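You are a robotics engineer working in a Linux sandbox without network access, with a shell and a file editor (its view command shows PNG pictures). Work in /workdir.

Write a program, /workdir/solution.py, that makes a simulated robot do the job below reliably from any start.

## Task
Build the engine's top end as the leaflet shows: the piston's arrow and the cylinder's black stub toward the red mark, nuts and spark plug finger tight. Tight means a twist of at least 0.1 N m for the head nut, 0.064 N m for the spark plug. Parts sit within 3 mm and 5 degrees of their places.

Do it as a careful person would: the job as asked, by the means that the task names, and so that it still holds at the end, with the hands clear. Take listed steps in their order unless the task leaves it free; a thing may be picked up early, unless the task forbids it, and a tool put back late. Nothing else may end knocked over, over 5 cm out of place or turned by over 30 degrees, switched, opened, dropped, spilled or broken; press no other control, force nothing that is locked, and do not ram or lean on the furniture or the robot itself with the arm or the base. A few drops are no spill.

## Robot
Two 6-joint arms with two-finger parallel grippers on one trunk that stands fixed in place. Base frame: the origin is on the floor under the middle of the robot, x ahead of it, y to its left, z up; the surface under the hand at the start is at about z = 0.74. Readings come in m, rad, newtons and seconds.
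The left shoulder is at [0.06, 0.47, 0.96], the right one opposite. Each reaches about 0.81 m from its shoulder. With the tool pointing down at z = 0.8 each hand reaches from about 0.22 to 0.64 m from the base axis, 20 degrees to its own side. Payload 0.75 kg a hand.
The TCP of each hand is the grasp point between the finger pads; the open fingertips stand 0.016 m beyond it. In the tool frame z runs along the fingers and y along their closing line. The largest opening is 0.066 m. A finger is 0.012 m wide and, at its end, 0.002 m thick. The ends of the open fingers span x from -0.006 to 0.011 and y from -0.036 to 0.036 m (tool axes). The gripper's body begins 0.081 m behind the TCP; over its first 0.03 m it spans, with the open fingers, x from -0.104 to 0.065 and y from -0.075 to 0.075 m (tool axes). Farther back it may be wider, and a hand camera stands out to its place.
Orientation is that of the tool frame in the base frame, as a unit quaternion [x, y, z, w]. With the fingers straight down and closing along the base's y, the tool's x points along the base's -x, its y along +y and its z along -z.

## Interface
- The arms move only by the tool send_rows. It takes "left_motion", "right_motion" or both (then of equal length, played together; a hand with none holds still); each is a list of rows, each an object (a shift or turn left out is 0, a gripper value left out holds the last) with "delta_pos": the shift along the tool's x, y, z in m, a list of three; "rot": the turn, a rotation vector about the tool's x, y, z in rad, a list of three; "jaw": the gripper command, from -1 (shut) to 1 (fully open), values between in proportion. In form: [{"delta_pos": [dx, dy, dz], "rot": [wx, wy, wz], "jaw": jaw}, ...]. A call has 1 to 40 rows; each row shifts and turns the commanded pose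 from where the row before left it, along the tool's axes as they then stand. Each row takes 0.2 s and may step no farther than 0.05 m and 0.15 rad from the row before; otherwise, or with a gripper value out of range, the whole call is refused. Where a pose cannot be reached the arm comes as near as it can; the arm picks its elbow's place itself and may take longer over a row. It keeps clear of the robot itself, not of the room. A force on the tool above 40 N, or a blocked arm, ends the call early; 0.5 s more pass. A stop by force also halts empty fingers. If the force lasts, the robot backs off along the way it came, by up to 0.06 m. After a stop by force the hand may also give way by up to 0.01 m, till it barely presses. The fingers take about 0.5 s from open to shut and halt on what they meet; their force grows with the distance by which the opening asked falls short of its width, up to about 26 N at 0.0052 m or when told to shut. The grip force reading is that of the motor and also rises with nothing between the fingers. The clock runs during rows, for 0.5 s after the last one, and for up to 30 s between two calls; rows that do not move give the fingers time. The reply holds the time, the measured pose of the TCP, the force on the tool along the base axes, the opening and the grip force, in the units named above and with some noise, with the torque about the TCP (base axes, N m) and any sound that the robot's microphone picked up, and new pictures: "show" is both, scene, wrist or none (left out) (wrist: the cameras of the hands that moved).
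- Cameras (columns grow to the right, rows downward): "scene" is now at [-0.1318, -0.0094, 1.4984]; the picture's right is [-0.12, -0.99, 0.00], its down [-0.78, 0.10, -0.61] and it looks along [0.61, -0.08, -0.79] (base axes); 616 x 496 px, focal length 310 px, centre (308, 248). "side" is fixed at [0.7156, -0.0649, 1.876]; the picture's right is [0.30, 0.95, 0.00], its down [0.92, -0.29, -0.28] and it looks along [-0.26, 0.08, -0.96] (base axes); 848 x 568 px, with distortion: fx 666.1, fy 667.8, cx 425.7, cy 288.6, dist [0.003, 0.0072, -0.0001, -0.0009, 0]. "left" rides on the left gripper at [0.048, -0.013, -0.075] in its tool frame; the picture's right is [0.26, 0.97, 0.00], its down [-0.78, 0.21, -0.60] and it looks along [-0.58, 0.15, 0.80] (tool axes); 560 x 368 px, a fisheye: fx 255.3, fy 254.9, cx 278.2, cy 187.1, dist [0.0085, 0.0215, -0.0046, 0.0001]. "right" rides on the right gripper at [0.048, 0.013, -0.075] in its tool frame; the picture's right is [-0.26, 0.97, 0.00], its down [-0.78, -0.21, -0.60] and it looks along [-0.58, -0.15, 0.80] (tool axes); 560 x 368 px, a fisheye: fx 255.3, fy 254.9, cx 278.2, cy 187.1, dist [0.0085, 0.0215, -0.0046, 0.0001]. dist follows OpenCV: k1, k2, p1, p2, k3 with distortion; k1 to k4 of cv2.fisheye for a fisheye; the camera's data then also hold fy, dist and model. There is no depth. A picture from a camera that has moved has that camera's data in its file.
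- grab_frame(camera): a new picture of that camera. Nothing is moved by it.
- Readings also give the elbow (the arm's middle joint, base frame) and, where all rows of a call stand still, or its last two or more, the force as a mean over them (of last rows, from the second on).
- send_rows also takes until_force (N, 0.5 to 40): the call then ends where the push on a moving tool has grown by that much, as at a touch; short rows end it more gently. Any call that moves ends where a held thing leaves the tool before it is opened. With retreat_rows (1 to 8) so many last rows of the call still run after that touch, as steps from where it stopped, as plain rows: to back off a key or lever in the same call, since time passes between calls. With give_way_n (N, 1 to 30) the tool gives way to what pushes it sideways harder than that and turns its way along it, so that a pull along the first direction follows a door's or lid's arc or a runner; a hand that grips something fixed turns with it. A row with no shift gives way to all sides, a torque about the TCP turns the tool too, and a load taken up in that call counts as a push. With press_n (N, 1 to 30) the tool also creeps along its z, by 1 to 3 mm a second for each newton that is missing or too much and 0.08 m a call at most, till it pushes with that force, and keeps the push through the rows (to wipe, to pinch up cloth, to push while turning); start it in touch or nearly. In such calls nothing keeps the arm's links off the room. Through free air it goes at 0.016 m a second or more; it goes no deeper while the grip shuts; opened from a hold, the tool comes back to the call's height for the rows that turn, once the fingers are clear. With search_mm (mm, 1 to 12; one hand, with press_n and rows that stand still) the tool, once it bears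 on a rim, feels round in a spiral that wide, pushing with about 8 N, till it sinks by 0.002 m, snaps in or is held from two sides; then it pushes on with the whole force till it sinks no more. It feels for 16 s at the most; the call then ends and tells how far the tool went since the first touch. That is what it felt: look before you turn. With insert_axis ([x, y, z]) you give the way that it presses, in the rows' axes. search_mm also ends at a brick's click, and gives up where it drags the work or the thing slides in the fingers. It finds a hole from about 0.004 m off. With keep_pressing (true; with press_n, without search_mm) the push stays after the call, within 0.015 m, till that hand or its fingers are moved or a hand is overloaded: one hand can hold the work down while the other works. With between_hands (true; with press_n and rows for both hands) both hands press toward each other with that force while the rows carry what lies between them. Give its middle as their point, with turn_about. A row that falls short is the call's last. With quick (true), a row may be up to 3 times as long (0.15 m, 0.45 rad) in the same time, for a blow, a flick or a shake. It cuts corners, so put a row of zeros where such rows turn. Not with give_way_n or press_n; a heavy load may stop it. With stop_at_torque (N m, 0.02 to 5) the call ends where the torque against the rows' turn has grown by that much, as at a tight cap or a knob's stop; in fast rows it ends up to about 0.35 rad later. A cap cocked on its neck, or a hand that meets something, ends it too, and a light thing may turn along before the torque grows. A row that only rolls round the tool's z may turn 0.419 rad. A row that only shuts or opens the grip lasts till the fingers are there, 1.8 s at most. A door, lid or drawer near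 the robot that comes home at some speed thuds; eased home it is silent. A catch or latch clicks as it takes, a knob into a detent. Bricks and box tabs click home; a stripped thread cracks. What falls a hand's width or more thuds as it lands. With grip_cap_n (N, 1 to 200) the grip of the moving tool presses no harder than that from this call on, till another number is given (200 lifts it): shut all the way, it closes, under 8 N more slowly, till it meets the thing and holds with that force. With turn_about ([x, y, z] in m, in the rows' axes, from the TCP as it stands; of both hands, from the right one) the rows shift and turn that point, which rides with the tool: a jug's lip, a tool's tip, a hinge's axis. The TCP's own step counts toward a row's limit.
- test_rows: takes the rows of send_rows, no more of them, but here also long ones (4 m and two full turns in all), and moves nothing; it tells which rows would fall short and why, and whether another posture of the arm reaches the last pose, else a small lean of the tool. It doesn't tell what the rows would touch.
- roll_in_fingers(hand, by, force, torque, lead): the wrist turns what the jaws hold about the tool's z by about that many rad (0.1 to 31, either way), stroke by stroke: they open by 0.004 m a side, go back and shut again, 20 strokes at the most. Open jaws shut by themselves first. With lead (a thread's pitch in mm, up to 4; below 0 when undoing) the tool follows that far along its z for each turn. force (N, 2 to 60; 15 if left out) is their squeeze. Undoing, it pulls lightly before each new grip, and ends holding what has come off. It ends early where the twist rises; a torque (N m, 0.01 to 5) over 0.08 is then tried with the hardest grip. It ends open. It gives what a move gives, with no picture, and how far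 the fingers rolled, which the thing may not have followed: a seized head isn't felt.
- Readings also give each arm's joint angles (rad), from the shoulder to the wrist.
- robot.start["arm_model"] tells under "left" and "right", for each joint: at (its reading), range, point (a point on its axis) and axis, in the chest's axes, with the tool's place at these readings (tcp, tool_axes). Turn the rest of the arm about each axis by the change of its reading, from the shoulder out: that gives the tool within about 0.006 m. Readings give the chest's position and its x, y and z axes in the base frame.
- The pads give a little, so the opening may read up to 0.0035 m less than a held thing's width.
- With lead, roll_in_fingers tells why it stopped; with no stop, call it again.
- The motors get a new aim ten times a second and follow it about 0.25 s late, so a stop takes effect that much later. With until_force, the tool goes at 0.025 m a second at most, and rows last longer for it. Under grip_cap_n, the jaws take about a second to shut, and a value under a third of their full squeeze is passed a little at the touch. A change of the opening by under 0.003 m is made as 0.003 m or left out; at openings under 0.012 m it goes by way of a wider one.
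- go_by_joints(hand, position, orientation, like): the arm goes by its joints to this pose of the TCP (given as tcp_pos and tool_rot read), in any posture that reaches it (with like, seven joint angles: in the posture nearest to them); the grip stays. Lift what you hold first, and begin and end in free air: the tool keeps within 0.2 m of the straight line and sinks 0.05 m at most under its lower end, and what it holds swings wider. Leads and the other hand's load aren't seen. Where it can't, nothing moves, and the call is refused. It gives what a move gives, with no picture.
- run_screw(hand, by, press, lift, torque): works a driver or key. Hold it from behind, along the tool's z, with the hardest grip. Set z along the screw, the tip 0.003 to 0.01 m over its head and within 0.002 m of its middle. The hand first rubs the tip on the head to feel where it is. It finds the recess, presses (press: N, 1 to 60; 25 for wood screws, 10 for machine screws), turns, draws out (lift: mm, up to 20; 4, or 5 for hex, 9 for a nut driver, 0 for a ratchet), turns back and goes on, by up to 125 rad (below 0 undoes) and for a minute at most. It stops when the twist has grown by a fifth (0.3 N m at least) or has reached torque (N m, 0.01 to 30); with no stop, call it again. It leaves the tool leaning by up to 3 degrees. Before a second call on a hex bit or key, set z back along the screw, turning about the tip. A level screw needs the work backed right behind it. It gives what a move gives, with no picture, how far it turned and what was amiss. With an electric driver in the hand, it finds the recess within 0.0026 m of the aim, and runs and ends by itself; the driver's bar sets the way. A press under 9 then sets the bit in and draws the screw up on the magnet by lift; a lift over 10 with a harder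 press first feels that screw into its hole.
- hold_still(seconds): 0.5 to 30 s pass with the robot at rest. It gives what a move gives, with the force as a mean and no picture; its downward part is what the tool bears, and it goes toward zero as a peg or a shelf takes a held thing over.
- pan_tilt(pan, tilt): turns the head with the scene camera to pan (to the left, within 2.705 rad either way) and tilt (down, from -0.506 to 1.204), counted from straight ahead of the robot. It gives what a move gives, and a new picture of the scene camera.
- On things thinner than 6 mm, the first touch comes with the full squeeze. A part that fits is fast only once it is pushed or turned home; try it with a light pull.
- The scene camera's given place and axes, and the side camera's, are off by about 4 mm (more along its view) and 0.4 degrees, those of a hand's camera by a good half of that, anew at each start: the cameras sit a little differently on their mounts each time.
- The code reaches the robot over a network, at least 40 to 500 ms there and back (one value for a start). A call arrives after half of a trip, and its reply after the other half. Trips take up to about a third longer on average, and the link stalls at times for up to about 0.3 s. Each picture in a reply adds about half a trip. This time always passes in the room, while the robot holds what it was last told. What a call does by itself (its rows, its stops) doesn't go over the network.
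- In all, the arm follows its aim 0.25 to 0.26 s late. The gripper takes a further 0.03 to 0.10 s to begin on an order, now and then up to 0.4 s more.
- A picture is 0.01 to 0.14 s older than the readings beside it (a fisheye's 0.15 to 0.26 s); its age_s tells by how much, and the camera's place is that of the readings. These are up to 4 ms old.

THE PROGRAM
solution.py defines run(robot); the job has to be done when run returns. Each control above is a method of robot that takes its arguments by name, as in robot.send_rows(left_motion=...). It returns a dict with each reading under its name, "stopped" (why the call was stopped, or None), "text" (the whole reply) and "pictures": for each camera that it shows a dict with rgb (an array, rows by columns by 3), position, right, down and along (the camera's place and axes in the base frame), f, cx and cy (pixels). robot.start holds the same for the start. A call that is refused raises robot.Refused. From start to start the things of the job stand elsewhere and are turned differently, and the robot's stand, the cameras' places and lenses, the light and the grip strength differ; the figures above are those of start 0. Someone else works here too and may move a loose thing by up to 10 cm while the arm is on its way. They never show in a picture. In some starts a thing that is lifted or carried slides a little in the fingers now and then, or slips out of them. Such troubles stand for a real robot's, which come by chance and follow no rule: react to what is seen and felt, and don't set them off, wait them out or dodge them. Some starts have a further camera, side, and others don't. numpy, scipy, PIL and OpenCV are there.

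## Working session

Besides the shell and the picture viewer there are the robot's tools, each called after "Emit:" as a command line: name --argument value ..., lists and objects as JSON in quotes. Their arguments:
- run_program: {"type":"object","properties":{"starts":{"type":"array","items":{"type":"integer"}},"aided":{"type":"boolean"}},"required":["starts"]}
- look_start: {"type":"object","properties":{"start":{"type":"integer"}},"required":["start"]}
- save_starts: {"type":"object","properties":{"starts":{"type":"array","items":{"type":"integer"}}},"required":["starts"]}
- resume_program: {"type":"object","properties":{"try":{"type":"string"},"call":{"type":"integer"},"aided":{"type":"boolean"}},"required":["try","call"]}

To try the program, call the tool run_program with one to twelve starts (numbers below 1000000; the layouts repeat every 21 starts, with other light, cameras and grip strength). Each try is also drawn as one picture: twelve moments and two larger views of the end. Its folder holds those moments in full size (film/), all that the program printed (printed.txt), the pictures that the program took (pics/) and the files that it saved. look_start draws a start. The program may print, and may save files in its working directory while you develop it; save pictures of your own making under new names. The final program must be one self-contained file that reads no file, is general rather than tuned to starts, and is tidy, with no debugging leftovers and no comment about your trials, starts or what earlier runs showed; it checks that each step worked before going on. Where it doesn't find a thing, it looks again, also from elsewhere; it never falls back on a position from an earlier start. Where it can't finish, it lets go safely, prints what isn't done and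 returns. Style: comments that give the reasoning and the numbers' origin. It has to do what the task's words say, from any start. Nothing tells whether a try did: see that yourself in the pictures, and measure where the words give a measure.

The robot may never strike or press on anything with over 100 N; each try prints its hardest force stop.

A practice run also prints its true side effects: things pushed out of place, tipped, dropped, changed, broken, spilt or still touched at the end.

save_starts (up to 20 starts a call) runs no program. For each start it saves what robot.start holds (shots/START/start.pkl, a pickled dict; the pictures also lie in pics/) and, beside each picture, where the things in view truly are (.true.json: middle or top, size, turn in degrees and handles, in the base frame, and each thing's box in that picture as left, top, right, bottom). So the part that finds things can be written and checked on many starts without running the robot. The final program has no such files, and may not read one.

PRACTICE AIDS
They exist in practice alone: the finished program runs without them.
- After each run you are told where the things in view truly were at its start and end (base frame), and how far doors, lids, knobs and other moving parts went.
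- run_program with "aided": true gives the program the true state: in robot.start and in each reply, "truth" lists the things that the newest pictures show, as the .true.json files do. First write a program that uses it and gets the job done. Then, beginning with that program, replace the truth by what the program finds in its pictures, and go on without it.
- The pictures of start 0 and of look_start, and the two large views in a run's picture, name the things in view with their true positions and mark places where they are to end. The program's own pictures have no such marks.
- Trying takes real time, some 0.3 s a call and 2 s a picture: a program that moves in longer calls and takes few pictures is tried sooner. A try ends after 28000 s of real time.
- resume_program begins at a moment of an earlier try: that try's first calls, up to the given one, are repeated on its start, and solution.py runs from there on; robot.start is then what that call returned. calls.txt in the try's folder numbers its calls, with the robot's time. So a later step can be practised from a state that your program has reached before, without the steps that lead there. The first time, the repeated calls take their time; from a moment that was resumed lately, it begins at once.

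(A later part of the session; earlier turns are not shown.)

```bash
cd /workdir; ls; wc -l src/*; cat dev/build.sh; cat dev/main.py; ls runs | tail -20
```

```text
__pycache__
dev
pics
runs
shots
solution.py
src
start0
view
   126 src/a_geom.py
   122 src/b_shape.py
   238 src/c_view.py
   233 src/d_parts.py
    73 src/e_arm.py
    94 src/f_belief.py
   154 src/g_motion.py
   301 src/h_rig.py
   142 src/j_spot.py
   292 src/k_find.py
   341 src/m_handle.py
   512 src/p_job.py
  2628 total
#!/bin/bash
# usage: build.sh "step step ..." [run snapname]
cd /workdir; cat src/[a-y]_*.py dev/harness.py ${MAIN:-dev/main.py} > solution.py
echo "TODO='$1'.split()" >> solution.py
if [ -n "$2" ]; then f=$(ls runs/$2/snap_$3_*.b64); n=${f##*_}; n=${n%.b64}; echo "RESUME=('$(cat $f)',$n)" >> solution.py; echo resume $2 call $n; fi
python -m py_compile solution.py && wc -l solution.py
RESUME=None
def main(robot):
    job=restore(robot,*RESUME) if RESUME else Job(robot)
    if not RESUME: job.next=0
    if len(TODO)>1: globals()[TODO[1]](job)
    steps=job.steps()
    while job.next<min(len(steps),int(TODO[0])):
        name,step=steps[job.next]; note('=====',name)
        if not job.attempt(step,4): note('GAVE UP',name); print('GAVE UP',name); break
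        job.next+=1; snapshot(job,'s%d'%job.next)
    for arm in job.arms: job.attempt(lambda: job.clear_off(arm),3)

def later(job):
    for a in job.arms: vars(a).pop("play",0); vars(a).pop("lead",0); vars(a).pop("weight",0); a.read(job.robot.start); a.halt(); a.way_out=None
def lost_piston(job):
    later(job); p=job.part(PISTON); p.set(pose((0.44,-0.17,0.8)),LYING_DOUBT); p.trust=0
def lost_nut(job):
    later(job); a=job.right; p=min((p for p in job.parts if p.kind is NUT and p.parent is None),key=lambda p:-99 if not any(norm(t['centre']-p.middle)<0.02 for t in DEV['truth']['last']) else 0)
    p.set(pose(carry(a.T,TIP)-0.009*Z,rz(heading(a.T[:3,1])+np.pi/2)),LYING_DOUBT); p.trust=0; a.way_out=a.T@APPROACH[-1]
def pinch(job):
    arm=job.right; part=job.part(HEAD_GASKET); kind=part.kind
    job.fetch(part,arm,kind.costs)
    spot=job.free_spots(part,[arm])[0]; T=pose(spot,rz(heading(spot-SHOULDER['right'])))
    T=nearest(T@kind.turns,part.T); note('spot',spot)
    job.travel(arm,joints_for('right',shifted(T,0.03*Z)@inv(part.local))); job.settle(arm,shifted(T,0.012*Z)@inv(part.local),-Z,2*MM,tries=3); job.let_go(arm,T,doubt(3,3))
    for pitch,force in ((0,2),(0,6),(20,4),(40,4),(20,0.5)):
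        job.locate(part); note('lies',part.T[:3,3],truth_off(job,part))
        G=np.array([g[0] for g in grips([(0,0,0)],(0,180),[pitch],0,58)]); tools=part.T@G
        tools=shifted(tools,5*MM*np.sin(pitch*DEG)*Z)
        c=posture_costs(arm,shifted(tools,0.004*Z)[:,None]@APPROACH,0.066,job.obstacles(arm,[part])); k=c.argmin(); note('costs',c)
        if np.isinf(c[k]): continue
        job.jaw(arm,0.066); job.travel(arm,joints_for('right',shifted(tools[k],0.04*Z)))
        for h in (0.025,0.008):
            job.settle(arm,shifted(tools[k],h*Z),-Z,1*MM,tries=3); job.track(*job.shoot(arm),part,0.36)
            tools=shifted(part.T@G,5*MM*np.sin(pitch*DEG)*Z)
        job.slide(arm,shifted(tools[k],-0.001*Z),-force*Z); note('down',mmdeg(change_between(tools[k],arm.T)))
        job.jaw(arm,0,10); job.send({arm:[{}]*2}); note('pinch',pitch,force,arm.opening,mmdeg(change_between(tools[k],arm.T)),job.reply['right_contact_force'])
        job.slide(arm,shifted(arm.T,0.025*Z)); job.shoot(arm); note('lifted',arm.opening,truth_off(job,part))
        job.slide(arm,shifted(tools[k],0.002*Z)); job.jaw(arm,0.066); job.slide(arm,shifted(tools[k],0.05*Z),pace=2*GENTLE)
        part.loosen(doubt(3,3))

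def flat(job):
    later(job); p=job.part(HEAD_GASKET); p.set(pose((0.58,-0.37,0.8)),LYING_DOUBT); p.trust=0
    job.attempt(lambda: job.stack(p,DECK,STUD_TOP,8),4)
016_start20
016_start5
017_start17
018_start38
018_start41
018_start43
018_start44
018_start45
018_start49
018_start50
018_start51
018_start55
018_start56
018_start58
018_start60
019_start38
020_start20
021_start20
022_start56
023_start56
```

```bash
cd /workdir; cat src/a_geom.py src/b_shape.py src/c_view.py
```

```text
from contextlib import contextmanager
from functools import lru_cache

import cv2
import numpy as np
from scipy.sparse.csgraph import dijkstra
from scipy.spatial.transform import Rotation

MM = 1e-3
DEG = np.pi / 180
X, Y, Z = np.eye(3)


# ----------------------------------------------------------------------------------------------
# Poses are 4 x 4 matrices.  A small change of pose is a six-vector (shift, turn) in the pose's
# own axes, and the doubt about a pose is the covariance of such a vector.
# ----------------------------------------------------------------------------------------------

def turn(v):
    return Rotation.from_rotvec(v).as_matrix()


def turn_of(R):
    return Rotation.from_matrix(R).as_rotvec()


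def skew(v):
    return np.array([[0, -v[2], v[1]], [v[2], 0, -v[0]], [-v[1], v[0], 0]])


def about(axis, angle):
    """The turn by an angle, or the turns by many, about a unit axis."""
    angle, K = np.asarray(angle, float)[..., None, None], skew(axis)
    return np.eye(3) + np.sin(angle) * K + (1 - np.cos(angle)) * (K @ K)


def rx(angle):
    return about(X, angle)


def ry(angle):
    return about(Y, angle)


def rz(angle):
    return about(Z, angle)


def pose(p=(0, 0, 0), R=np.eye(3)):
    T = np.zeros(np.broadcast_shapes(np.shape(p)[:-1], R.shape[:-2]) + (4, 4))
    T[..., :3, :3], T[..., :3, 3], T[..., 3, 3] = R, p, 1
    return T


def inv(T):
    back = T[..., :3, :3].swapaxes(-1, -2)
    return pose(-(back @ T[..., :3, 3:])[..., 0], back)


def carry(T, points):
    if T.ndim == 2:
        return np.asarray(points) @ T[:3, :3].T + T[:3, 3]
    return points @ T[:, :3, :3].swapaxes(1, 2) + T[:, None, :3, 3]


def shifted(T, by):
    return pose(T[..., :3, 3] + by, T[..., :3, :3])


def nudged(T, change):
    return T @ pose(change[:3], turn(change[3:]))


def change_between(A, B):
    D = inv(A) @ B
    return np.r_[D[:3, 3], turn_of(D[:3, :3])]


def adjoint(T):
    """Takes a small change given in the axes of T to the axes in which T itself is given."""
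    A = np.zeros((6, 6))
    A[:3, :3] = A[3:, 3:] = T[:3, :3]
    A[:3, 3:] = skew(T[:3, 3]) @ T[:3, :3]
    return A


def doubt(mm, deg):
    return np.diag(np.r_[np.ones(3) * mm * MM, np.ones(3) * deg * DEG] ** 2)


def doubt_at(cov, T):
    """The doubt that a pose passes on to the frame T which rides on it."""
    A = adjoint(inv(T))
    return A @ cov @ A.T


def between(A, B, share):
    """The pose that lies this share of the way from A to B."""
    step = turn_of(A[:3, :3].T @ B[:3, :3])
    return pose(A[:3, 3] + share * (B[:3, 3] - A[:3, 3]), A[:3, :3] @ turn(share * step))


def unit(v):
    return v / (np.linalg.norm(v, axis=-1, keepdims=True) + 1e-12)


def norm(v):
    return float(np.linalg.norm(v))


def angle_between(a, b):
    return float(np.arccos(np.clip(unit(a) @ unit(b), -1, 1)))


def wrap(a, period=2 * np.pi):
    return (a + period / 2) % period - period / 2


def heading(v):
    return float(np.arctan2(v[1], v[0]))


def swing(a, b):
    """The least turn that takes direction a to direction b."""
    return turn(unit(np.cross(a, b)) * angle_between(a, b))


# ----------------------------------------------------------------------------------------------
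# Shapes: unions of convex prisms, with lines drawn on their faces.  Sizes are given in mm.
# ----------------------------------------------------------------------------------------------

def ring(d, n=40, at=(0, 0), phase=0.0):
    a = phase + np.arange(n) * 2 * np.pi / n
    return np.c_[np.cos(a), np.sin(a)] * d / 2 + at


def hexagon(flats):
    """Corners on the x axis, so two of the flats face along y."""
    return ring(flats / np.cos(np.pi / 6), 6)


def box(lx, ly, r=0.0, at=(0, 0)):
    signs = np.array([[1, 1], [-1, 1], [-1, -1], [1, -1]])
    arcs = []
    for k, s in enumerate(signs):
        a = (k + np.linspace(0, 1, 7 if r else 1)) * np.pi / 2
        arcs.append(s * [lx / 2 - r, ly / 2 - r] + r * np.c_[np.cos(a), np.sin(a)])
    return np.vstack(arcs) + at


ALONG_X = pose(R=ry(np.pi / 2))
ALONG_Y = pose(R=rx(-np.pi / 2))


class Shape:
    """Holds points along all edges, each with its direction and the normals of its two faces."""

    def __init__(self):
        self.pieces, self.solids = [], []

    def _line(self, a, b, face_a, face_b, frame, solid, smooth=False, dark=0):
        n = max(1, round(norm(b - a) / 0.7))
        R = frame[:3, :3]
        points = (a + (b - a) * ((np.arange(n) + 0.5) / n)[:, None]) @ R.T + frame[:3, 3]
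        same = np.r_[R @ (b - a) / n * MM, R @ face_a, R @ face_b, solid, smooth, dark]
        self.pieces.append(np.c_[points * MM, np.tile(same, (n, 1))])

    def block(self, low, top, frame=np.eye(4), edges='tbs', dark=0):
        """A convex solid between two loops of corners.  `edges` names those to look for: top,
        bottom, sides, and with 'o' only where they are the solid's outline."""
        middle = np.vstack([low, top]).mean(0)

        def outward(normals, anchors):
            return unit(normals) * np.sign((normals * (anchors - middle)).sum(-1, keepdims=True))

        sides = outward(np.cross(np.roll(low, -1, 0) - low, top - low), low)
        caps = [outward(np.cross(v, np.roll(v, -1, 0)).sum(0), v[0]) for v in (top, low)]
        me = len(self.solids)
        for level, cap, letter in zip((top, low), caps, 'tb'):
            if letter in edges:
                for a, b, side in zip(level, np.roll(level, -1, 0), sides):
                    self._line(a, b, cap, side, frame, me, 'o' in edges, dark * (letter == 't'))
        if 's' in edges:
            for a, b, left, right in zip(low, top, np.roll(sides, 1, 0), sides):
                self._line(a, b, left, right, frame, me, 'o' in edges or left @ right > 0.8)
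        few = slice(None, None, len(low) // 12 if len(low) > 30 else 1)
        normals = np.vstack([sides[few], *caps]) @ frame[:3, :3].T
        anchors = carry(frame, np.vstack([low[few], top[:1], low[:1]])) * MM
        corners = carry(frame, np.vstack([low[few], top[few]])) * MM
        self.solids.append((normals, (normals * anchors).sum(1), corners))
        return self

    def prism(self, outline, z0, z1, frame=np.eye(4), edges='tbs', taper=1.0, dark=0):
        """An outline drawn out from z0 to z1; `taper` scales its top end."""
        middle = outline.mean(0)
        low = np.c_[outline, np.full(len(outline), z0)]
        top = np.c_[middle + (outline - middle) * taper, np.full(len(outline), z1)]
        return self.block(low, top, frame, edges, dark)

    def mark(self, outline, z, frame=np.eye(4), dark=1):
        """A hole's rim or a drawing on the last prism; dark: 1 if darker inside, -1 if lighter."""
        points = np.c_[outline, np.full(len(outline), z)]
        for a, b in zip(points, np.roll(points, -1, 0)):
            self._line(a, b, Z, Z, frame, len(self.solids) - 1, dark=dark)
        return self

    def ribs(self, outline, heights):
        """Lines round the last prism; they run together from above, so they count as facing down."""
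        for a, b in zip(outline, np.roll(outline, -1, 0)):
            face = 0.8 * unit(np.cross(np.r_[b - a, 0], Z)) - 0.6 * Z
            for z in heights:
                self._line(np.r_[a, z], np.r_[b, z], face, face, np.eye(4), len(self.solids) - 1)
        return self

    def done(self):
        rows = np.vstack([np.zeros((0, 15)), *self.pieces])
        self.point, self.step = rows[:, 0:3], rows[:, 3:6]
        self.face_a, self.face_b = rows[:, 6:9], rows[:, 9:12]
        self.solid, self.smooth, self.dark = rows[:, 12].astype(int), rows[:, 13] > 0, rows[:, 14]
        self.corners = np.vstack([c for _, _, c in self.solids])
        self.low, self.high = self.corners.min(0), self.corners.max(0)
        self.middle, self.radius = (self.low + self.high) / 2, norm(self.high - self.low) / 2
        return self

    def hides(self, eye, points, grow, own=None):
        """Which points lie behind or in the shape (grown by `grow`), seen from `eye`."""
        hidden = np.zeros(len(points), bool)
        rays = points - eye
        for k, (normals, offsets, _) in enumerate(self.solids):
            rate = rays @ normals.T
            rate[np.abs(rate) < 1e-12] = 1e-12
            t = (offsets + grow - normals @ eye) / rate
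            enter = np.where(rate < 0, t, 0.0).max(1)
            leave = np.where(rate > 0, t, 1.0).min(1)
            hit = (enter < leave) & (enter > 0)         # a camera isn't hidden by its own housing
            hidden |= hit if own is None else hit & (own != k)
        return hidden

    def distance(self, points, limit):
        """Distance of points from the shape, up to a limit.  It comes out too small beside the
        shape's edges, which errs to safety."""
        found = np.full(len(points), limit)
        for normals, offsets, corners in self.solids:
            from_box = np.maximum(corners.min(0) - points, points - corners.max(0)).max(1)
            near = np.flatnonzero(from_box < found)
            from_faces = (points[near] @ normals.T - offsets).max(1)
            found[near] = np.minimum(found[near], np.maximum(from_faces, from_box[near]))
        return found

# ----------------------------------------------------------------------------------------------
# Pictures, and the fitting of a shape's edges to them.  Poses here are in the camera's frame.
# ----------------------------------------------------------------------------------------------

EDGE_CONTRAST = 5.0     # grey levels per pixel at which an edge counts half; grain stays below 2
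DIRECTIONS = 8


def sample(image, uv):
    uv = uv.astype(np.float32)
    flat = uv.reshape(-1, uv.shape[-2], 2)
    out = cv2.remap(image, flat[..., 0], flat[..., 1], cv2.INTER_LINEAR)
    return out.reshape(uv.shape[:-1] + image.shape[2:])


def grown(mask, pixels):
    return cv2.dilate(mask.astype(np.uint8), np.ones((2 * pixels + 1,) * 2)) > 0


class View:
    def __init__(self, picture):
        self.rgb = np.asarray(picture['rgb'], np.uint8)
        u, _, vt = np.linalg.svd(np.array([picture[k] for k in ('right', 'down', 'along')]).T)
        self.told = pose(picture['position'], u @ vt)
        self.T = self.told
        self.f = np.array([picture['f'], picture.get('fy', picture['f'])], float)
        self.c = np.array([picture['cx'], picture['cy']], float) - 0.5
        self.fisheye = picture.get('model') == 'fisheye'
        self.k = np.asarray(picture['dist'], float)[:4] if self.fisheye else np.zeros(4)
        self.height, self.width = self.rgb.shape[:2]
        self.soft = cv2.GaussianBlur(self.rgb.astype(np.float32), (0, 0), 0.6)
        # Brass is as bright as the table but holds less blue, so yellowness is a fourth channel.
        green, blue = self.soft[..., 1], self.soft[..., 2]
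        self.yellow = (green - blue) / (green + blue + 30)
        channels = np.dstack([self.soft, 300 * cv2.GaussianBlur(self.yellow, (0, 0), 0.5)]) * 1.1
        self.gx = cv2.Scharr(channels, -1, 1, 0, scale=1 / 32)
        self.gy = cv2.Scharr(channels, -1, 0, 1, scale=1 / 32)
        self.clear = np.zeros((self.height, self.width), np.uint8)
        self.clear[3:-3, 3:-3] = 1
        if self.fisheye:
            # The lens blacks out the corners, from about 1.1 rad off its axis.
            v, u = np.mgrid[:self.height, :self.width]
            self.clear[np.hypot(u - self.c[0], v - self.c[1]) > 1.06 * self.f[0]] = 0
        self.covers = []
        self._maps = {}

    def _bend(self, angle):
        a2, k = angle * angle, self.k
        return 1 + a2 * (k[0] + a2 * (k[1] + a2 * (k[2] + a2 * k[3])))

    def pixel(self, points):
        if not self.fisheye:
            return points[..., :2] / np.maximum(points[..., 2:], 1e-3) * self.f + self.c
        r = np.hypot(points[..., 0], points[..., 1]) + 1e-12
        angle = np.minimum(np.arctan2(r, points[..., 2]), 1.6)
        return points[..., :2] * (angle * self._bend(angle) / r)[..., None] * self.f + self.c

    def ray(self, uv):
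        xy = (np.asarray(uv, float) - self.c) / self.f
        if not self.fisheye:
            return unit(np.concatenate([xy, np.ones_like(xy[..., :1])], -1))
        r = np.linalg.norm(xy, axis=-1, keepdims=True) + 1e-12
        angle = r
        for _ in range(6):
            angle = r / self._bend(angle)
        return np.concatenate([xy * np.sin(angle) / r, np.cos(angle)], -1)

    def project(self, points):
        """Pixels of points of the base frame."""
        return self.pixel(carry(inv(self.T), points))

    def on_level(self, uv, z):
        """Where the rays of these pixels meet the height z."""
        rays = self.ray(uv) @ self.T[:3, :3].T
        reach = (z - self.T[2, 3]) / np.minimum(rays[..., 2], -1e-3)
        return self.T[:3, 3] + rays * reach[..., None]

    def shows(self, uv):
        u = np.clip(np.rint(uv[..., 0]).astype(int), 0, self.width - 1)
        v = np.clip(np.rint(uv[..., 1]).astype(int), 0, self.height - 1)
        return self.clear[v, u] > 0

    def sees(self, points, margin=0.0):
        """Which points are in the picture, and not behind one of its covers."""
        seen = self.shows(self.pixel(points))
        for shape, T in self.covers:
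            seen &= ~shape.hides(inv(T)[:3, 3], carry(inv(T), points), margin)
        return seen

    def covered(self, covers, margin, level=-1.0):
        """The pixels within a margin of these shapes, as far as they stand above a height."""
        v, u = np.mgrid[1.5:self.height:4, 1.5:self.width:4]
        ends = carry(inv(self.T), self.on_level(np.c_[u.ravel(), v.ravel()], level))
        mask = np.zeros(u.size, np.uint8)
        for shape, T in covers:
            middle = carry(T, shape.middle)
            near = (unit(ends) @ middle) ** 2 > middle @ middle - shape.radius ** 2
            mask[near] |= shape.hides(inv(T)[:3, 3], carry(inv(T), ends[near]), 0.0)
        return grown(cv2.resize(mask.reshape(u.shape), (self.width, self.height),
                                interpolation=cv2.INTER_NEAREST), margin)

    def outline(self, shape, T):
        """The pixels that a small shape fills."""
        mask = np.zeros((self.height, self.width), np.uint8)
        for _, _, corners in shape.solids:
            cv2.fillConvexPoly(mask, cv2.convexHull(np.rint(self.pixel(carry(T, corners))).astype(np.int32)), 1)
        return mask > 0

    def blank(self, mask):
        self.clear[mask] = 0

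    def keep_covers_near(self, middle, radius):
        """Forgets the covers that can't hide anything of this ball."""
        def near(shape, T):
            centre = carry(T, shape.middle)
            share = np.clip(centre @ middle / (middle @ middle), 0, 1)
            return norm(centre - share * middle) < shape.radius + radius * share + 0.01
        self.covers = [cover for cover in self.covers if near(*cover)]

    def edges(self, shape, T, spacing=3.0):
        """The shape's edge points in sight: their numbers, pixels and normals in the picture."""
        eye = inv(T)[:3, 3]
        to_eye = unit(eye - shape.point)
        a, b = (to_eye * shape.face_a).sum(1), (to_eye * shape.face_b).sum(1)
        i = np.flatnonzero(np.where(shape.smooth, a * b < 0, np.maximum(a, b) > 0.08))
        uv = self.pixel(carry(T, shape.point[i]))
        along = self.pixel(carry(T, shape.point[i] + shape.step[i])) - uv
        length = np.linalg.norm(along, axis=1)
        keep = (np.diff(np.cumsum(length) // spacing, prepend=-1) > 0) & self.shows(uv)
        i, uv, along = i[keep], uv[keep], unit(along[keep])
        keep = ~shape.hides(eye, shape.point[i], -0.15 * MM, shape.solid[i]) & self.sees(carry(T, shape.point[i]))
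        # An outline runs anticlockwise, so on a face in sight this normal points out of it.
        return i[keep], uv[keep], np.c_[-along[keep, 1], along[keep, 0]]

    def strength(self, uv, normal, dark):
        """How strong an edge with this normal is at these pixels (one row for each normal)."""
        gx, gy = sample(self.gx, uv), sample(self.gy, uv)
        nx, ny = normal[:, 0, None, None], normal[:, 1, None, None]
        across, along = gx * nx + gy * ny, gy * nx - gx * ny
        power = np.sqrt((across ** 2).mean(-1)) - 0.7 * np.sqrt((along ** 2).mean(-1))
        wrong_way = across[..., :3].sum(-1) * dark[:, None] < 0
        return np.maximum(power, 0) * np.where(wrong_way, 0.25, 1.0)

    def direction_maps(self, spread):
        """For each of eight normals: how good an edge lies within `spread` pixels (0 to 1)."""
        if spread not in self._maps:
            xx, yy = (self.gx ** 2).mean(2), (self.gy ** 2).mean(2)
            xy = (self.gx * self.gy).mean(2)
            maps = []
            for a in np.arange(DIRECTIONS) * np.pi / DIRECTIONS:
                c, s = np.cos(a), np.sin(a)
                across = np.maximum(c * c * xx + 2 * c * s * xy + s * s * yy, 0)
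                power = np.sqrt(across) - 1.2 * np.sqrt(np.maximum(xx + yy - across, 0))
                power = np.maximum(power, 0) ** 2
                good = (power / (power + EDGE_CONTRAST ** 2)).astype(np.float32)
                if spread:
                    good = cv2.dilate(good, np.ones((2 * spread + 1,) * 2, np.uint8))
                good = cv2.GaussianBlur(good, (0, 0), 0.5 + spread / 2)
                maps.append(np.where(self.clear > 0, good, 0.25))
            self._maps[spread] = np.array(maps, np.float32)
        return self._maps[spread]

    def scan(self, shape, guesses, reach, spread=1, points=160):
        """Slides each guessed pose over the picture by up to `reach` pixels; the best come first."""
        maps = self.direction_maps(spread)
        line = np.arange(-(reach // (spread + 1)), reach // (spread + 1) + 1) * (spread + 1)
        du, dv = (g.ravel().astype(int) for g in np.meshgrid(line, line))
        found = []
        for T in guesses:
            _, uv, normal = self.edges(shape, T, 2.0)
            if len(uv) < 8:
                continue
            few = slice(None, None, len(uv) // points + 1)
            uv, normal = np.rint(uv[few]).astype(int), normal[few]
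            k = np.rint(np.arctan2(normal[:, 1], normal[:, 0]) / np.pi * DIRECTIONS).astype(int)
            score = maps[(k % DIRECTIONS)[:, None], np.clip(uv[:, 1:] + dv, 0, self.height - 1),
                         np.clip(uv[:, :1] + du, 0, self.width - 1)].mean(0)
            best = np.argmax(score)
            middle = uv.mean(0)
            R = swing(self.ray(middle), self.ray(middle + [du[best], dv[best]]))
            found.append((float(score[best]), pose(R=R) @ T))
        return sorted(found, key=lambda f: -f[0])

    def match(self, shape, T, width, spacing=3.0):
        """For each edge point: where, along its normal, the picture's edge lies, and how surely.

        All edges within three widths are weighed by contrast and nearness, against a constant
        that stands for "no edge here"; so clutter and hidden stretches pull little.
        """
        i, uv, normal = self.edges(shape, T, spacing)
        if len(i) < 6:
            return None
        offsets = np.arange(-np.ceil(3 * width + 1), np.ceil(3 * width + 1) + 0.1, 1.0)
        grid = uv[:, None] + normal[:, None] * offsets[:, None]
        g = self.strength(grid, normal, shape.dark[i]) * self.shows(grid)
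        before, peak, after = g[:, :-2], g[:, 1:-1], g[:, 2:]
        is_peak = (peak > before) & (peak >= after)
        at = offsets[1:-1] + 0.5 * (before - after) / np.minimum(before - 2 * peak + after, -1e-6)
        at = np.where(is_peak, at, 0.0)
        good = is_peak * peak ** 2 / (peak ** 2 + EDGE_CONTRAST ** 2)
        weight = good * np.exp(-0.5 * (at / width) ** 2)
        total = weight.sum(1)
        return i, normal, (weight * at).sum(1) / (total + 1e-9), total / (total + 0.15), total

    def slopes(self, points, normal, T):
        """How far edge points move along their normals for each of the six changes of T."""
        q = carry(T, points)
        uv = self.pixel(q)
        J = np.stack([((self.pixel(q + 1e-5 * axis) - uv) * normal).sum(1) * 1e5
                      for axis in T[:3, :3].T], 1)
        return np.c_[J, np.cross(points, J)]

    def fit(self, shape, T, cov, prior=None, width=3.0):
        """Draws the pose T onto the picture's edges, held by `cov` to `prior` (or to T)."""
        prior = T if prior is None else prior
        hold = np.linalg.inv(cov)
        widths = [w for w in (5.0, 4.0, 3.0, 2.3, 1.7, 1.3, 1.0) if w <= width] + [0.8] * 3
        for w in widths:
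            found = self.match(shape, T, w)
            if found is None:
                return Fit(prior, cov, 0.0, 0)
            i, normal, miss, weight, total = found
            J = self.slopes(shape.point[i], normal, T)
            # Neighbours along an edge share their error, so each counts as good to a pixel only.
            info = J.T @ (J * weight[:, None]) / max(w, 1.0) ** 2
            pull = J.T @ (weight * miss) / max(w, 1.0) ** 2
            T = nudged(T, np.linalg.solve(info + hold, pull + hold @ change_between(T, prior)))
        return Fit(T, np.linalg.inv(info + hold), float(np.minimum(total, 1).mean()), len(i))


class Fit:
    """A fitted pose with its doubt; `score` is the share of its `count` edge points that match."""

    def __init__(self, T, cov, score, count):
        self.T, self.cov, self.score, self.count = T, cov, score, count
        self.surprise, self.good = 0.0, False
```

```bash
cd /workdir; cat src/d_parts.py src/e_arm.py src/f_belief.py
```

```text
# ----------------------------------------------------------------------------------------------
# The work.  All sizes were measured in the hands' pictures, in mm.  The engine's frame stands on
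# the table under the middle of its plate, with x toward the red mark.  A part's frame is that
# which it has on the engine, with the origin in the middle of its underside.
# ----------------------------------------------------------------------------------------------

TABLE = 0.74
PLATE, BOARD = 8.0, 10.0                    # thickness of the engine's plate and of a parts board
DECK, EYE, STUD_TOP = 92.2, 125.3, 172.8    # heights of the deck, the rod's eye and the studs' ends
STUDS = [(26.0 * a, 20.5 * b) for a in (1, -1) for b in (1, -1)]
SHEET = 1.2                                 # thickness of a gasket
HEAD_TOP, BOSS = 15.2, 21.6                 # heights of the head's top face and of the plug's seat
PLUG_THREAD = 10.4                          # length of the plug's thread
GASKET_REST = (-60, -55)                    # where on its board a gasket lies, on two blocks
PIN_HOLE = 16.0                             # height of the pin's hole in the piston
OUTLINE = box(80, 58, 6.6)                  # shared by the deck, the gaskets, cylinder and head
UNDER, HALF_TURN = pose(R=rx(np.pi)), pose(R=rz(np.pi))
DOWN = np.diag([-1.0, 1, -1])               # the tool with its fingers down, closing along y


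def pierced(shape, z, hole, dark):
    for stud in STUDS:
        shape.mark(ring(hole, 24, stud), z, dark=dark)
    return shape


def engine_shape():
    s = Shape().prism(box(190, 140), 0, PLATE, edges='tbo', dark=1)
    s.mark(np.array([[61.7, -22.9], [91, 0], [61.7, 22.9]]), 8.2, dark=0)
    for a, b in np.sign(STUDS):
        s.mark(ring(16.5, 24, (83 * a, 58 * b)), 9.3, dark=-1)
    for a, b in np.sign(STUDS):
        s.prism(ring(12, 12, (83 * a, 58 * b)), PLATE, 15, edges='')
    s.prism(box(104, 46), PLATE, 22, edges='')
    s.prism(ring(80, 12), -29, 29, pose((0, 0, 48)) @ ALONG_Y, edges='')
    s.prism(ring(30, 12), -39, 39, pose((0, 0, 48)) @ ALONG_Y, edges='')
    s.prism(ring(13, 12), -54, 54, pose((0, 0, 48)) @ ALONG_Y, edges='')
    s.prism(box(80.4, 58.3, 6.8), 45, DECK, edges='t', dark=-1).mark(ring(36.3), DECK)
    for stud in STUDS:
        s.prism(ring(7.2, 32, stud), DECK, STUD_TOP - 2, edges='s')
        s.prism(ring(7.2, 32, stud), STUD_TOP - 2, STUD_TOP, edges='tso', taper=0.65)
    eye = pose((0, 0, EYE)) @ ALONG_Y
    s.prism(ring(17.2), -6, 6, eye).mark(ring(11.3), 6, eye, 0).mark(ring(11.3), 6, eye @ UNDER, 0)
    return s.prism(box(10.2, 5.8), DECK, EYE - 8, edges='s').done()


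def gasket_shape(bore):
    s = Shape().prism(OUTLINE, 0, SHEET, edges='t').mark(ring(bore), SHEET, dark=0)
    return pierced(s, SHEET, 8.8, 0).done()


def piston_shape():
    s = Shape().prism(ring(35.4), 0, 31.6, edges='bs').mark(box(18.8, 12.9), 0, UNDER)
    for side in (ALONG_Y, inv(ALONG_Y)):
        s.mark(ring(10.4, 24), 17.3, pose((0, 0, PIN_HOLE)) @ side)
    s.prism(ring(35.4), 31.6, 34, edges='tbs', taper=0.92)
    arrow = [(13, 0), (1.7, 8), (1.7, 2.5), (-11.4, 2.5), (-11.4, -2.5), (1.7, -2.5), (1.7, -8)]
    return s.mark(np.array(arrow), 34).done()


def pin_shape():
    """Unlike the other parts it has its origin in its middle, and its axis along x."""
    s = Shape().prism(ring(9.9, 32), -14.4, 14.4, ALONG_X, edges='s')
    for end in (ALONG_X, inv(ALONG_X)):
        s.prism(ring(9.9, 32), 14.4, 16, end, edges='tbso', taper=0.66).mark(ring(5.3, 24), 16, end)
    return s.done()


def cylinder_shape():
    s = pierced(Shape().prism(OUTLINE, 0, 54).mark(ring(35.5), 54), 54, 8.4, 1)
    return s.prism(ring(21, 24), 40, 50, pose((0, 0, 20.5)) @ ALONG_X, edges='ts').done()


def cylinder_walls():
    """The same with its bore, into which a finger may reach."""
    s = Shape()
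    for side in (-1, 1):
        s.prism(box(22, 58, at=(29 * side, 0)), 0, 54).prism(box(80, 14, at=(0, 22 * side)), 0, 54)
    return s.done()


def head_shape():
    s = Shape().prism(OUTLINE, 0, HEAD_TOP).ribs(OUTLINE, (2.8, 6, 9, 12.4))
    pierced(s, HEAD_TOP, 8.8, 1).prism(ring(22.3), HEAD_TOP, BOSS).mark(ring(11), BOSS)
    for x in (-26, 26):
        for y in (-6.9, 0, 6.9):
            s.prism(box(25.5, 1.1, at=(x, y)), HEAD_TOP, BOSS, edges='tso')
    return s.done()


def nut_shape():
    s = Shape().prism(ring(16.6, 32), 0, 1, edges='bso').mark(ring(7.8, 24), 0, UNDER)
    s.prism(ring(16.6, 32), 1, 3.2, edges='', taper=0.78).prism(hexagon(12.8), 2.9, 15.4)
    return s.prism(hexagon(12.8), 15.4, 16, edges='', taper=0.87).mark(hexagon(7.5), 16).done()


def plug_shape():
    s = Shape().prism(ring(9.3, 24), 0, PLUG_THREAD, edges='bs')
    s.prism(ring(14.6, 24), PLUG_THREAD, 15.6, edges='bs').prism(hexagon(16), 15.6, 26.8)
    s.prism(ring(12.6, 24), 26.8, 42, edges='s', taper=0.93).prism(ring(10.8, 24), 42, 52.4, edges='ts')
    return s.prism(ring(3.9, 24), 52.4, 62, edges='tso').done()


def board_shape(rest, height):
    """A parts board with the two blocks under its gasket, and a rest for another part."""
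    s = Shape().prism(box(230, 210), 0, BOARD, edges='t')
    for x in (-30, 30):
        s.prism(box(12, 36, at=np.add(GASKET_REST, (x, 0))), BOARD, 22, edges='')
    return s.prism(rest, BOARD, height, edges='').done()


def leaflet_shape():
    """An A3 sheet that leans back on a prop; x runs backward from the middle of its foot."""
    side = np.array([(-10, 0), (130, 275), (200, 0)])
    s = Shape().block(*(np.insert(side, 1, y, axis=1) for y in (-215, 215)), edges='')
    return s.mark(box(297, 420, at=(148.5, 0)), 0.3, pose(R=ry(-63 * DEG)), dark=-1).done()


ENGINE, LEAFLET = engine_shape(), leaflet_shape()
PIN_BOARD = board_shape(box(16, 18.5, at=(60, -52)), 20.5)
PLUG_BOARD = board_shape(ring(22, 12, (60, 55)), 26)
PLUG_RING = Shape().prism(ring(22, 12, (60, 55)), BOARD, 26).done()


# The hand, in the tool's frame.  The fingers' inner faces lean, so that they pinch at their tips.
FINGER = np.array([[8.39, 16.46], [-1.54, 16.13], [-25.8, -51], [19.7, -41]])       # x and z
KNUCKLE = np.array([[19, -37], [-26, -45], [-28.5, -52], [-19, -80], [18, -80], [26, -52]])
TIP = np.array([3.4, 0, 16.3]) * MM
FULL_OPENING = 0.066


def finger_faces(z):
    """How far a finger's inner and outer face stand off the half opening, at this z."""
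    return -0.035 + 0.101 * (17 - z), 1.42 + 0.446 * (17 - z)


@lru_cache(maxsize=32)
def hand_shape(opening_mm):
    s = Shape()
    for side in (-1, 1):
        for outline, faces, edges in ((FINGER, finger_faces(FINGER[:, 1]), 'tbso'),
                                      (KNUCKLE, np.outer([6.5, 26], np.ones(6)), '')):
            s.block(*(np.c_[outline[:, 0], side * (opening_mm / 2 + y), outline[:, 1]]
                      for y in faces), edges=edges)
    s.prism(box(56, 150), -112, -81, edges='').prism(box(60, 64), -225, -112, edges='')
    s.prism(box(76, 46, at=(-66, 0)), -135, -81, edges='')
    return s.prism(box(30, 50, at=(50, 0)), -115, -81, edges='').done()


def hand_balls():
    """Balls (x, y, z, radius, finger) that fill the hand; finger is -1 or 1, and 0 for its body."""
    balls = []
    for z in (16, 14, 11.5, 8.5, 5, 1, -4, -10, -17, -25, -34):
        inner, outer = finger_faces(z)
        x0, x1 = (np.interp(-z, -FINGER[k, 1], FINGER[k, 0]) for k in ([1, 2], [0, 3]))
        r = (outer - inner) / 2
        row = [(x, inner + r, min(z, 16.3 - r), r) for x in np.linspace(x0 + r, x1 - r, 4 if z > 0 else 3)]
        row += [(x, inner, z, 0) for x in (x0, x1)]
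        balls += [(x, side * y, z, r, side) for x, y, z, r in row for side in (-1, 1)]
    balls += [(x, side * 16, z, 12, side) for x in (-16, 0, 15) for z in (-49, -68) for side in (-1, 1)]
    balls += [(x, y, -97, 17, 0) for x in (-12, 12) for y in (-60, -36, -12, 12, 36, 60)]
    balls += [(x, y, -100, 19, 0) for x in (-87, -66) for y in (-8, 8)]
    balls += [(-80, 0, -120, 22, 0), (-45, 0, -118, 16, 0), (42, 0, -108, 16, 0)]
    balls += [(53, y, -84, 14, 0) for y in (-13, 13)]
    balls += [(0, 0, z, 36, 0) for z in (-138, -168, -200)]
    return np.array(balls, float) * [MM, MM, MM, MM, 1]


HAND_BALLS = hand_balls()


def grips(points, azimuths, pitches, bite, width, cost=0.0):
    """Grips in a part's frame: fingers down on a point, pitched about their closing line, then
    turned about the part's z.  The fingertips go `bite` mm beyond the point."""
    pad = pose(bite * MM * Z - TIP)
    return [(pose(np.array(point) * MM, rz(a * DEG) @ ry(-p * DEG) @ DOWN) @ pad, width * MM, cost)
            for point in points for a in azimuths for p in pitches]


class Kind:
    """What is known of a kind of part: its shape and colour, the turns that leave it the same, the
    ways it may lie, its grips (tool pose, width between the fingers, and how poor a grip it is),
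    the force to hold it with, and its weight as the shoulder's sag tells it, both in N."""

    def __init__(self, name, shape, colour, turns, rests, *grips, squeeze=200, weight=0.0, walls=None):
        self.name, self.shape, self.colour, self.walls = name, shape, colour, walls or shape
        self.squeeze, self.weight = squeeze, weight
        self.turns, self.rests = pose(R=turns), pose(R=np.vstack(rests)) @ pose(-shape.middle)
        self.grips, self.widths, self.costs = map(np.array, zip(*sum(grips, [])))
        self.openings = np.minimum(self.widths + 0.014, FULL_OPENING)
        points = np.vstack([shape.corners, shape.point])
        self.skin = points[np.unique(np.rint(points / 0.012), axis=0, return_index=True)[1]]


def spun(step, span=360):
    return rz(np.arange(0, span, step) * DEG)


def lying(rolls):
    """On its side, with these turns about its own axis, and pointing any way."""
    return np.vstack(spun(12)[:, None] @ ry(np.pi / 2) @ rolls)


PITCHES, ALL_PITCHES = range(-35, 56, 5), range(-130, 131, 10)
SHEET_GRIPS = [grips([(x, 0, SHEET / 2)], (0, 180), PITCHES, 4, 58, (x / 20) ** 2) for x in (-24, -12, 0, 12, 24)]
# A gasket that has fallen flat is caught by the very ends of upright fingers, pressed on the top
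# beside it.  That hold only does to carry it to an edge.
PINCH = 20.0
SHEET_GRIPS += [grips([(0, 0, 0)], (0, 180), [pitch], 0, 58, PINCH + abs(pitch)) for pitch in (-3, 0, 3, 6)]
BASE_GASKET = Kind('base gasket', gasket_shape(37.8), 'green', spun(180), [spun(6, 180)], *SHEET_GRIPS, squeeze=10)
HEAD_GASKET = Kind('head gasket', gasket_shape(36.5), 'copper', spun(180), [spun(6, 180)], *SHEET_GRIPS, squeeze=10)
PISTON = Kind('piston', piston_shape(), 'grey', spun(360), [spun(12), lying(spun(45)), spun(12, 180) @ rx(np.pi)],
              grips([(0, 0, 28.5)], range(0, 360, 10), range(-20, 66, 5), 2.5, 35.4),
              grips([(0, 0, 7)], range(0, 360, 15), range(115, 236, 10), 2.5, 35.4, 3.5), weight=0.5)
PIN = Kind('pin', pin_shape(), 'grey', np.vstack(spun(180)[:, None] @ rx(np.arange(0, 360, 15) * DEG)),
           [spun(10, 180)], grips([(-11, 0, 0), (11, 0, 0)], (0, 180), range(-35, 66, 5), 2.5, 10))
CYLINDER = Kind('cylinder', cylinder_shape(), 'grey', spun(360), [spun(6)],
                grips([(0, 0, 45)], (0, 180), PITCHES, 10, 58),
                grips([(-28.9, 0, 55), (28.9, 0, 55)], (90, 270), range(-15, 51, 5), 8, 23, 3.0),
                weight=3.3, walls=cylinder_walls())
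HEAD = Kind('head', head_shape(), 'grey', spun(180), [spun(6, 180)],
            *(grips([(x, 0, 11)], (0, 180), PITCHES, 3, 58, (x / 10) ** 2) for x in (-10, 0, 10)),
            *(grips([(0, 0, HEAD_TOP + 1.8 + 5 * abs(np.sin(p * DEG)))], range(0, 360, 10), [p], 0, 22.2, 3.0)
              for p in range(-60, 71, 5)), weight=1.3)
NUT = Kind('nut', nut_shape(), 'brass', spun(60), [spun(10, 60), lying(spun(30, 60)), spun(15, 60) @ rx(np.pi)],
           grips([(0, 0, 11)], range(0, 360, 60), ALL_PITCHES, 2, 13),
           grips([(0, 0, 10)], range(30, 360, 60), ALL_PITCHES, 2, 15, 2.0))
PLUG = Kind('plug', plug_shape(), 'grey', spun(60), [lying(spun(30, 60))],
            grips([(0, 0, 22)], range(0, 360, 60), ALL_PITCHES, 2.5, 16),
            grips([(0, 0, 35)], range(0, 360, 15), range(-110, 111, 10), 3, 12.2, 0.5))
# The large ones come first, so that no small part is seen in a large one's details.
PARTS = [CYLINDER, HEAD, BASE_GASKET, HEAD_GASKET, PISTON, PLUG, PIN] + [NUT] * len(STUDS)

# ----------------------------------------------------------------------------------------------
# The arms' geometry, from robot.start["arm_model"].  Joints: waist, shoulder, elbow, forearm roll,
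# wrist pitch and wrist roll; the left arm's readings are mirrored to match the right's.
# ----------------------------------------------------------------------------------------------

SHOULDER = {'left': np.array([0.06, 0.47, 0.96]), 'right': np.array([0.06, -0.47, 0.96])}
MIRROR = {'left': np.array([-1, 1, 1, -1, 1, -1]), 'right': np.ones(6)}
UPPER_ARM, KINK = np.hypot(0.3, 0.05955), np.arctan2(0.05955, 0.3)
FOREARM, WRIST_TO_TCP = 0.3, 0.1997


def links(side, q):
    """Poses of the upper arm (at the shoulder), forearm (at the elbow) and tool, for any many q."""
    q = np.moveaxis(q, -1, 0)
    upper, fore = rz(q[0]) @ ry(q[1] + KINK), rz(q[0]) @ ry(q[1] + q[2])
    elbow = SHOULDER[side] + upper[..., 2] * UPPER_ARM
    R = fore @ rz(q[3]) @ ry(q[4]) @ rz(q[5])
    tcp = elbow + fore[..., 2] * FOREARM + R[..., 2] * WRIST_TO_TCP
    return pose(SHOULDER[side], upper), pose(elbow, fore), pose(tcp, R)


def tool_pose(side, q):
    return links(side, q)[2]


def joint_slopes(side, q, point=None):
    """How a point on the tool shifts, and the tool turns, for each joint (6 x 6, base axes)."""
    upper, fore, tool = links(side, q)
    wrist = tool[:3, 3] - tool[:3, 2] * WRIST_TO_TCP
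    axes = np.array([Z, upper[:3, 1], upper[:3, 1], fore[:3, 2],
                     fore[:3, :3] @ rz(q[3]) @ Y, tool[:3, 2]])
    origins = np.array([upper[:3, 3], upper[:3, 3], fore[:3, 3], wrist, wrist, wrist])
    return np.c_[np.cross(axes, (tool[:3, 3] if point is None else point) - origins), axes].T


def joints_for(side, T):
    """Joint angles for tool poses; out of reach the elbow is straight."""
    w = T[..., :3, 3] - T[..., :3, 2] * WRIST_TO_TCP - SHOULDER[side]
    cosine = ((w * w).sum(-1) - UPPER_ARM ** 2 - FOREARM ** 2) / (2 * UPPER_ARM * FOREARM)
    bend = np.arccos(np.clip(cosine, -1, 1))
    waist = np.arctan2(w[..., 1], w[..., 0])
    lean = (np.arctan2(np.hypot(w[..., 0], w[..., 1]), w[..., 2])
            - np.arctan2(FOREARM * np.sin(bend), UPPER_ARM + FOREARM * np.cos(bend)))
    M = (rz(waist) @ ry(lean + bend)).swapaxes(-1, -2) @ T[..., :3, :3]
    return np.stack([waist, lean - KINK, bend + KINK, np.arctan2(M[..., 1, 2], M[..., 0, 2]),
                     np.arccos(np.clip(M[..., 2, 2], -1, 1)), np.arctan2(M[..., 2, 1], -M[..., 2, 0])], -1)


def strain(q, weight=0.0):
    """What a posture costs: nothing in the middle of the joints' ranges, infinite beyond them.

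    The elbow keeps 0.25 rad from straight, for the controller stops just short of that; the
    shoulder doesn't lean back to the stand; the wrist stays bent, for the controller can't take it
    through straight.  A stretched arm follows badly, and its friction reads as a large force, the
    more so under a weight.
    """
    room = np.stack([q[..., 2] - KINK - 0.25, 2.75 - q[..., 2], q[..., 1] + 0.4, 1.2 - q[..., 1],
                     2.9 - np.abs(q[..., 3]), 2.05 - q[..., 4], q[..., 4] - 0.2,
                     2.9 - np.abs(q[..., 5]), 1.75 - np.abs(q[..., 0])], -1)
    cost = (np.maximum(1 - room / 0.4, 0) ** 2).sum(-1) + 0.05 * np.abs(q[..., 3]) ** 2
    cost += 3 * (np.maximum(1 - room[..., 0] / 0.8, 0) ** 2 + weight * np.maximum(1 - room[..., 0] / 0.55, 0) ** 2)
    return np.where(room.min(-1) < 0, np.inf, cost)


def gravity_torques(side, q, weight):
    """On each joint, N m; the links' masses are rough, for a fitted factor goes with them."""
    _, fore, tool = links(side, q)
    elbow, tcp = fore[:3, 3], tool[:3, 3]
    masses = [((SHOULDER[side] + elbow) / 2, 0.9, 2), (elbow + fore[:3, 2] * FOREARM / 2, 0.6, 3),
              (tcp - tool[:3, 2] * 0.12, 0.9, 6), (tcp + tool[:3, 2] * 0.02, weight / 9.81, 6)]
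    return sum(-9.81 * kg * joint_slopes(side, q, point)[2] * (np.arange(6) < carried_by)
               for point, kg, carried_by in masses)

# ----------------------------------------------------------------------------------------------
# What is believed: one Kalman filter over the errors of the arms, the cameras' mounts and the
# poses of all things.  Each fit of a shape to a picture is a measurement of it, so that every
# look at the engine also tells more of where the hand truly is.
# ----------------------------------------------------------------------------------------------

class Belief:
    def __init__(self):
        self.P, self.members = np.zeros((0, 0)), []

    def enrol(self, member, cov):
        member.slot = slice(len(self.P), len(self.P) + len(cov))
        self.P = np.pad(self.P, (0, len(cov)))
        self.members.append(member)
        self.forget(member, cov)

    def forget(self, member, cov):
        self.P[member.slot], self.P[:, member.slot] = 0, 0
        self.P[member.slot, member.slot] = cov

    @contextmanager
    def supposing(self):
        """What is taken in meanwhile is forgotten again."""
        P, states = self.P.copy(), [dict(vars(member)) for member in self.members]
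        yield
        self.P = P
        for member, state in zip(self.members, states):
            vars(member).update(state)

    def relative(self, viewer, frame):
        """The pose of a frame as seen from another, and how it depends on the filter's state."""
        M = inv(viewer.T) @ frame.T
        return M, frame.slopes(len(self.P)) - adjoint(inv(M)) @ viewer.slopes(len(self.P))

    def doubt_between(self, viewer, frame):
        J = self.relative(viewer, frame)[1]
        return J @ self.P @ J.T

    def update(self, J, before, change, after):
        """A measurement moved the quantity J x by `change`, and took its doubt from before to after."""
        gain = np.linalg.solve(before, J @ self.P).T
        self.P -= gain @ (before - after) @ gain.T
        self.P = (self.P + self.P.T) / 2
        step = gain @ change
        for member in self.members:
            member.absorb(step[member.slot])

    def tell(self, frame, rows, misses, sigmas):
        """Measures some components of a frame's change of pose directly."""
        J = np.asarray(rows) @ frame.slopes(len(self.P))
        own = J @ self.P @ J.T
        self.update(J, own + np.diag(np.square(sigmas)), np.asarray(misses), np.zeros_like(own))


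class Frame:
    """A doubtful pose that stands in the room or rides on a parent frame."""

    def __init__(self, belief, local, cov, parent=None):
        self.belief, self.local, self.parent = belief, local, parent
        belief.enrol(self, cov)

    @property
    def T(self):
        return self.local if self.parent is None else self.parent.T @ self.local

    def slopes(self, size):
        J = np.zeros((6, size))
        if self.parent is not None:
            J = adjoint(inv(self.local)) @ self.parent.slopes(size)
        J[:, self.slot] += np.eye(6)
        return J

    def absorb(self, change):
        self.local = nudged(self.local, change)

    def set(self, local, cov, parent=None):
        self.local, self.parent = local, parent
        self.belief.forget(self, cov)

    def loosen(self, cov):
        self.belief.P[self.slot, self.slot] += cov


class Thing(Frame):
    """`trust` rises with each sighting and falls with each miss; at 0 its place isn't known."""

    def __init__(self, belief, shape, kind=None):
        super().__init__(belief, np.eye(4), doubt(1, 1))
        self.shape, self.kind, self.trust = shape, kind, 0

    @property
    def middle(self):
        return carry(self.T, self.shape.middle)
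```

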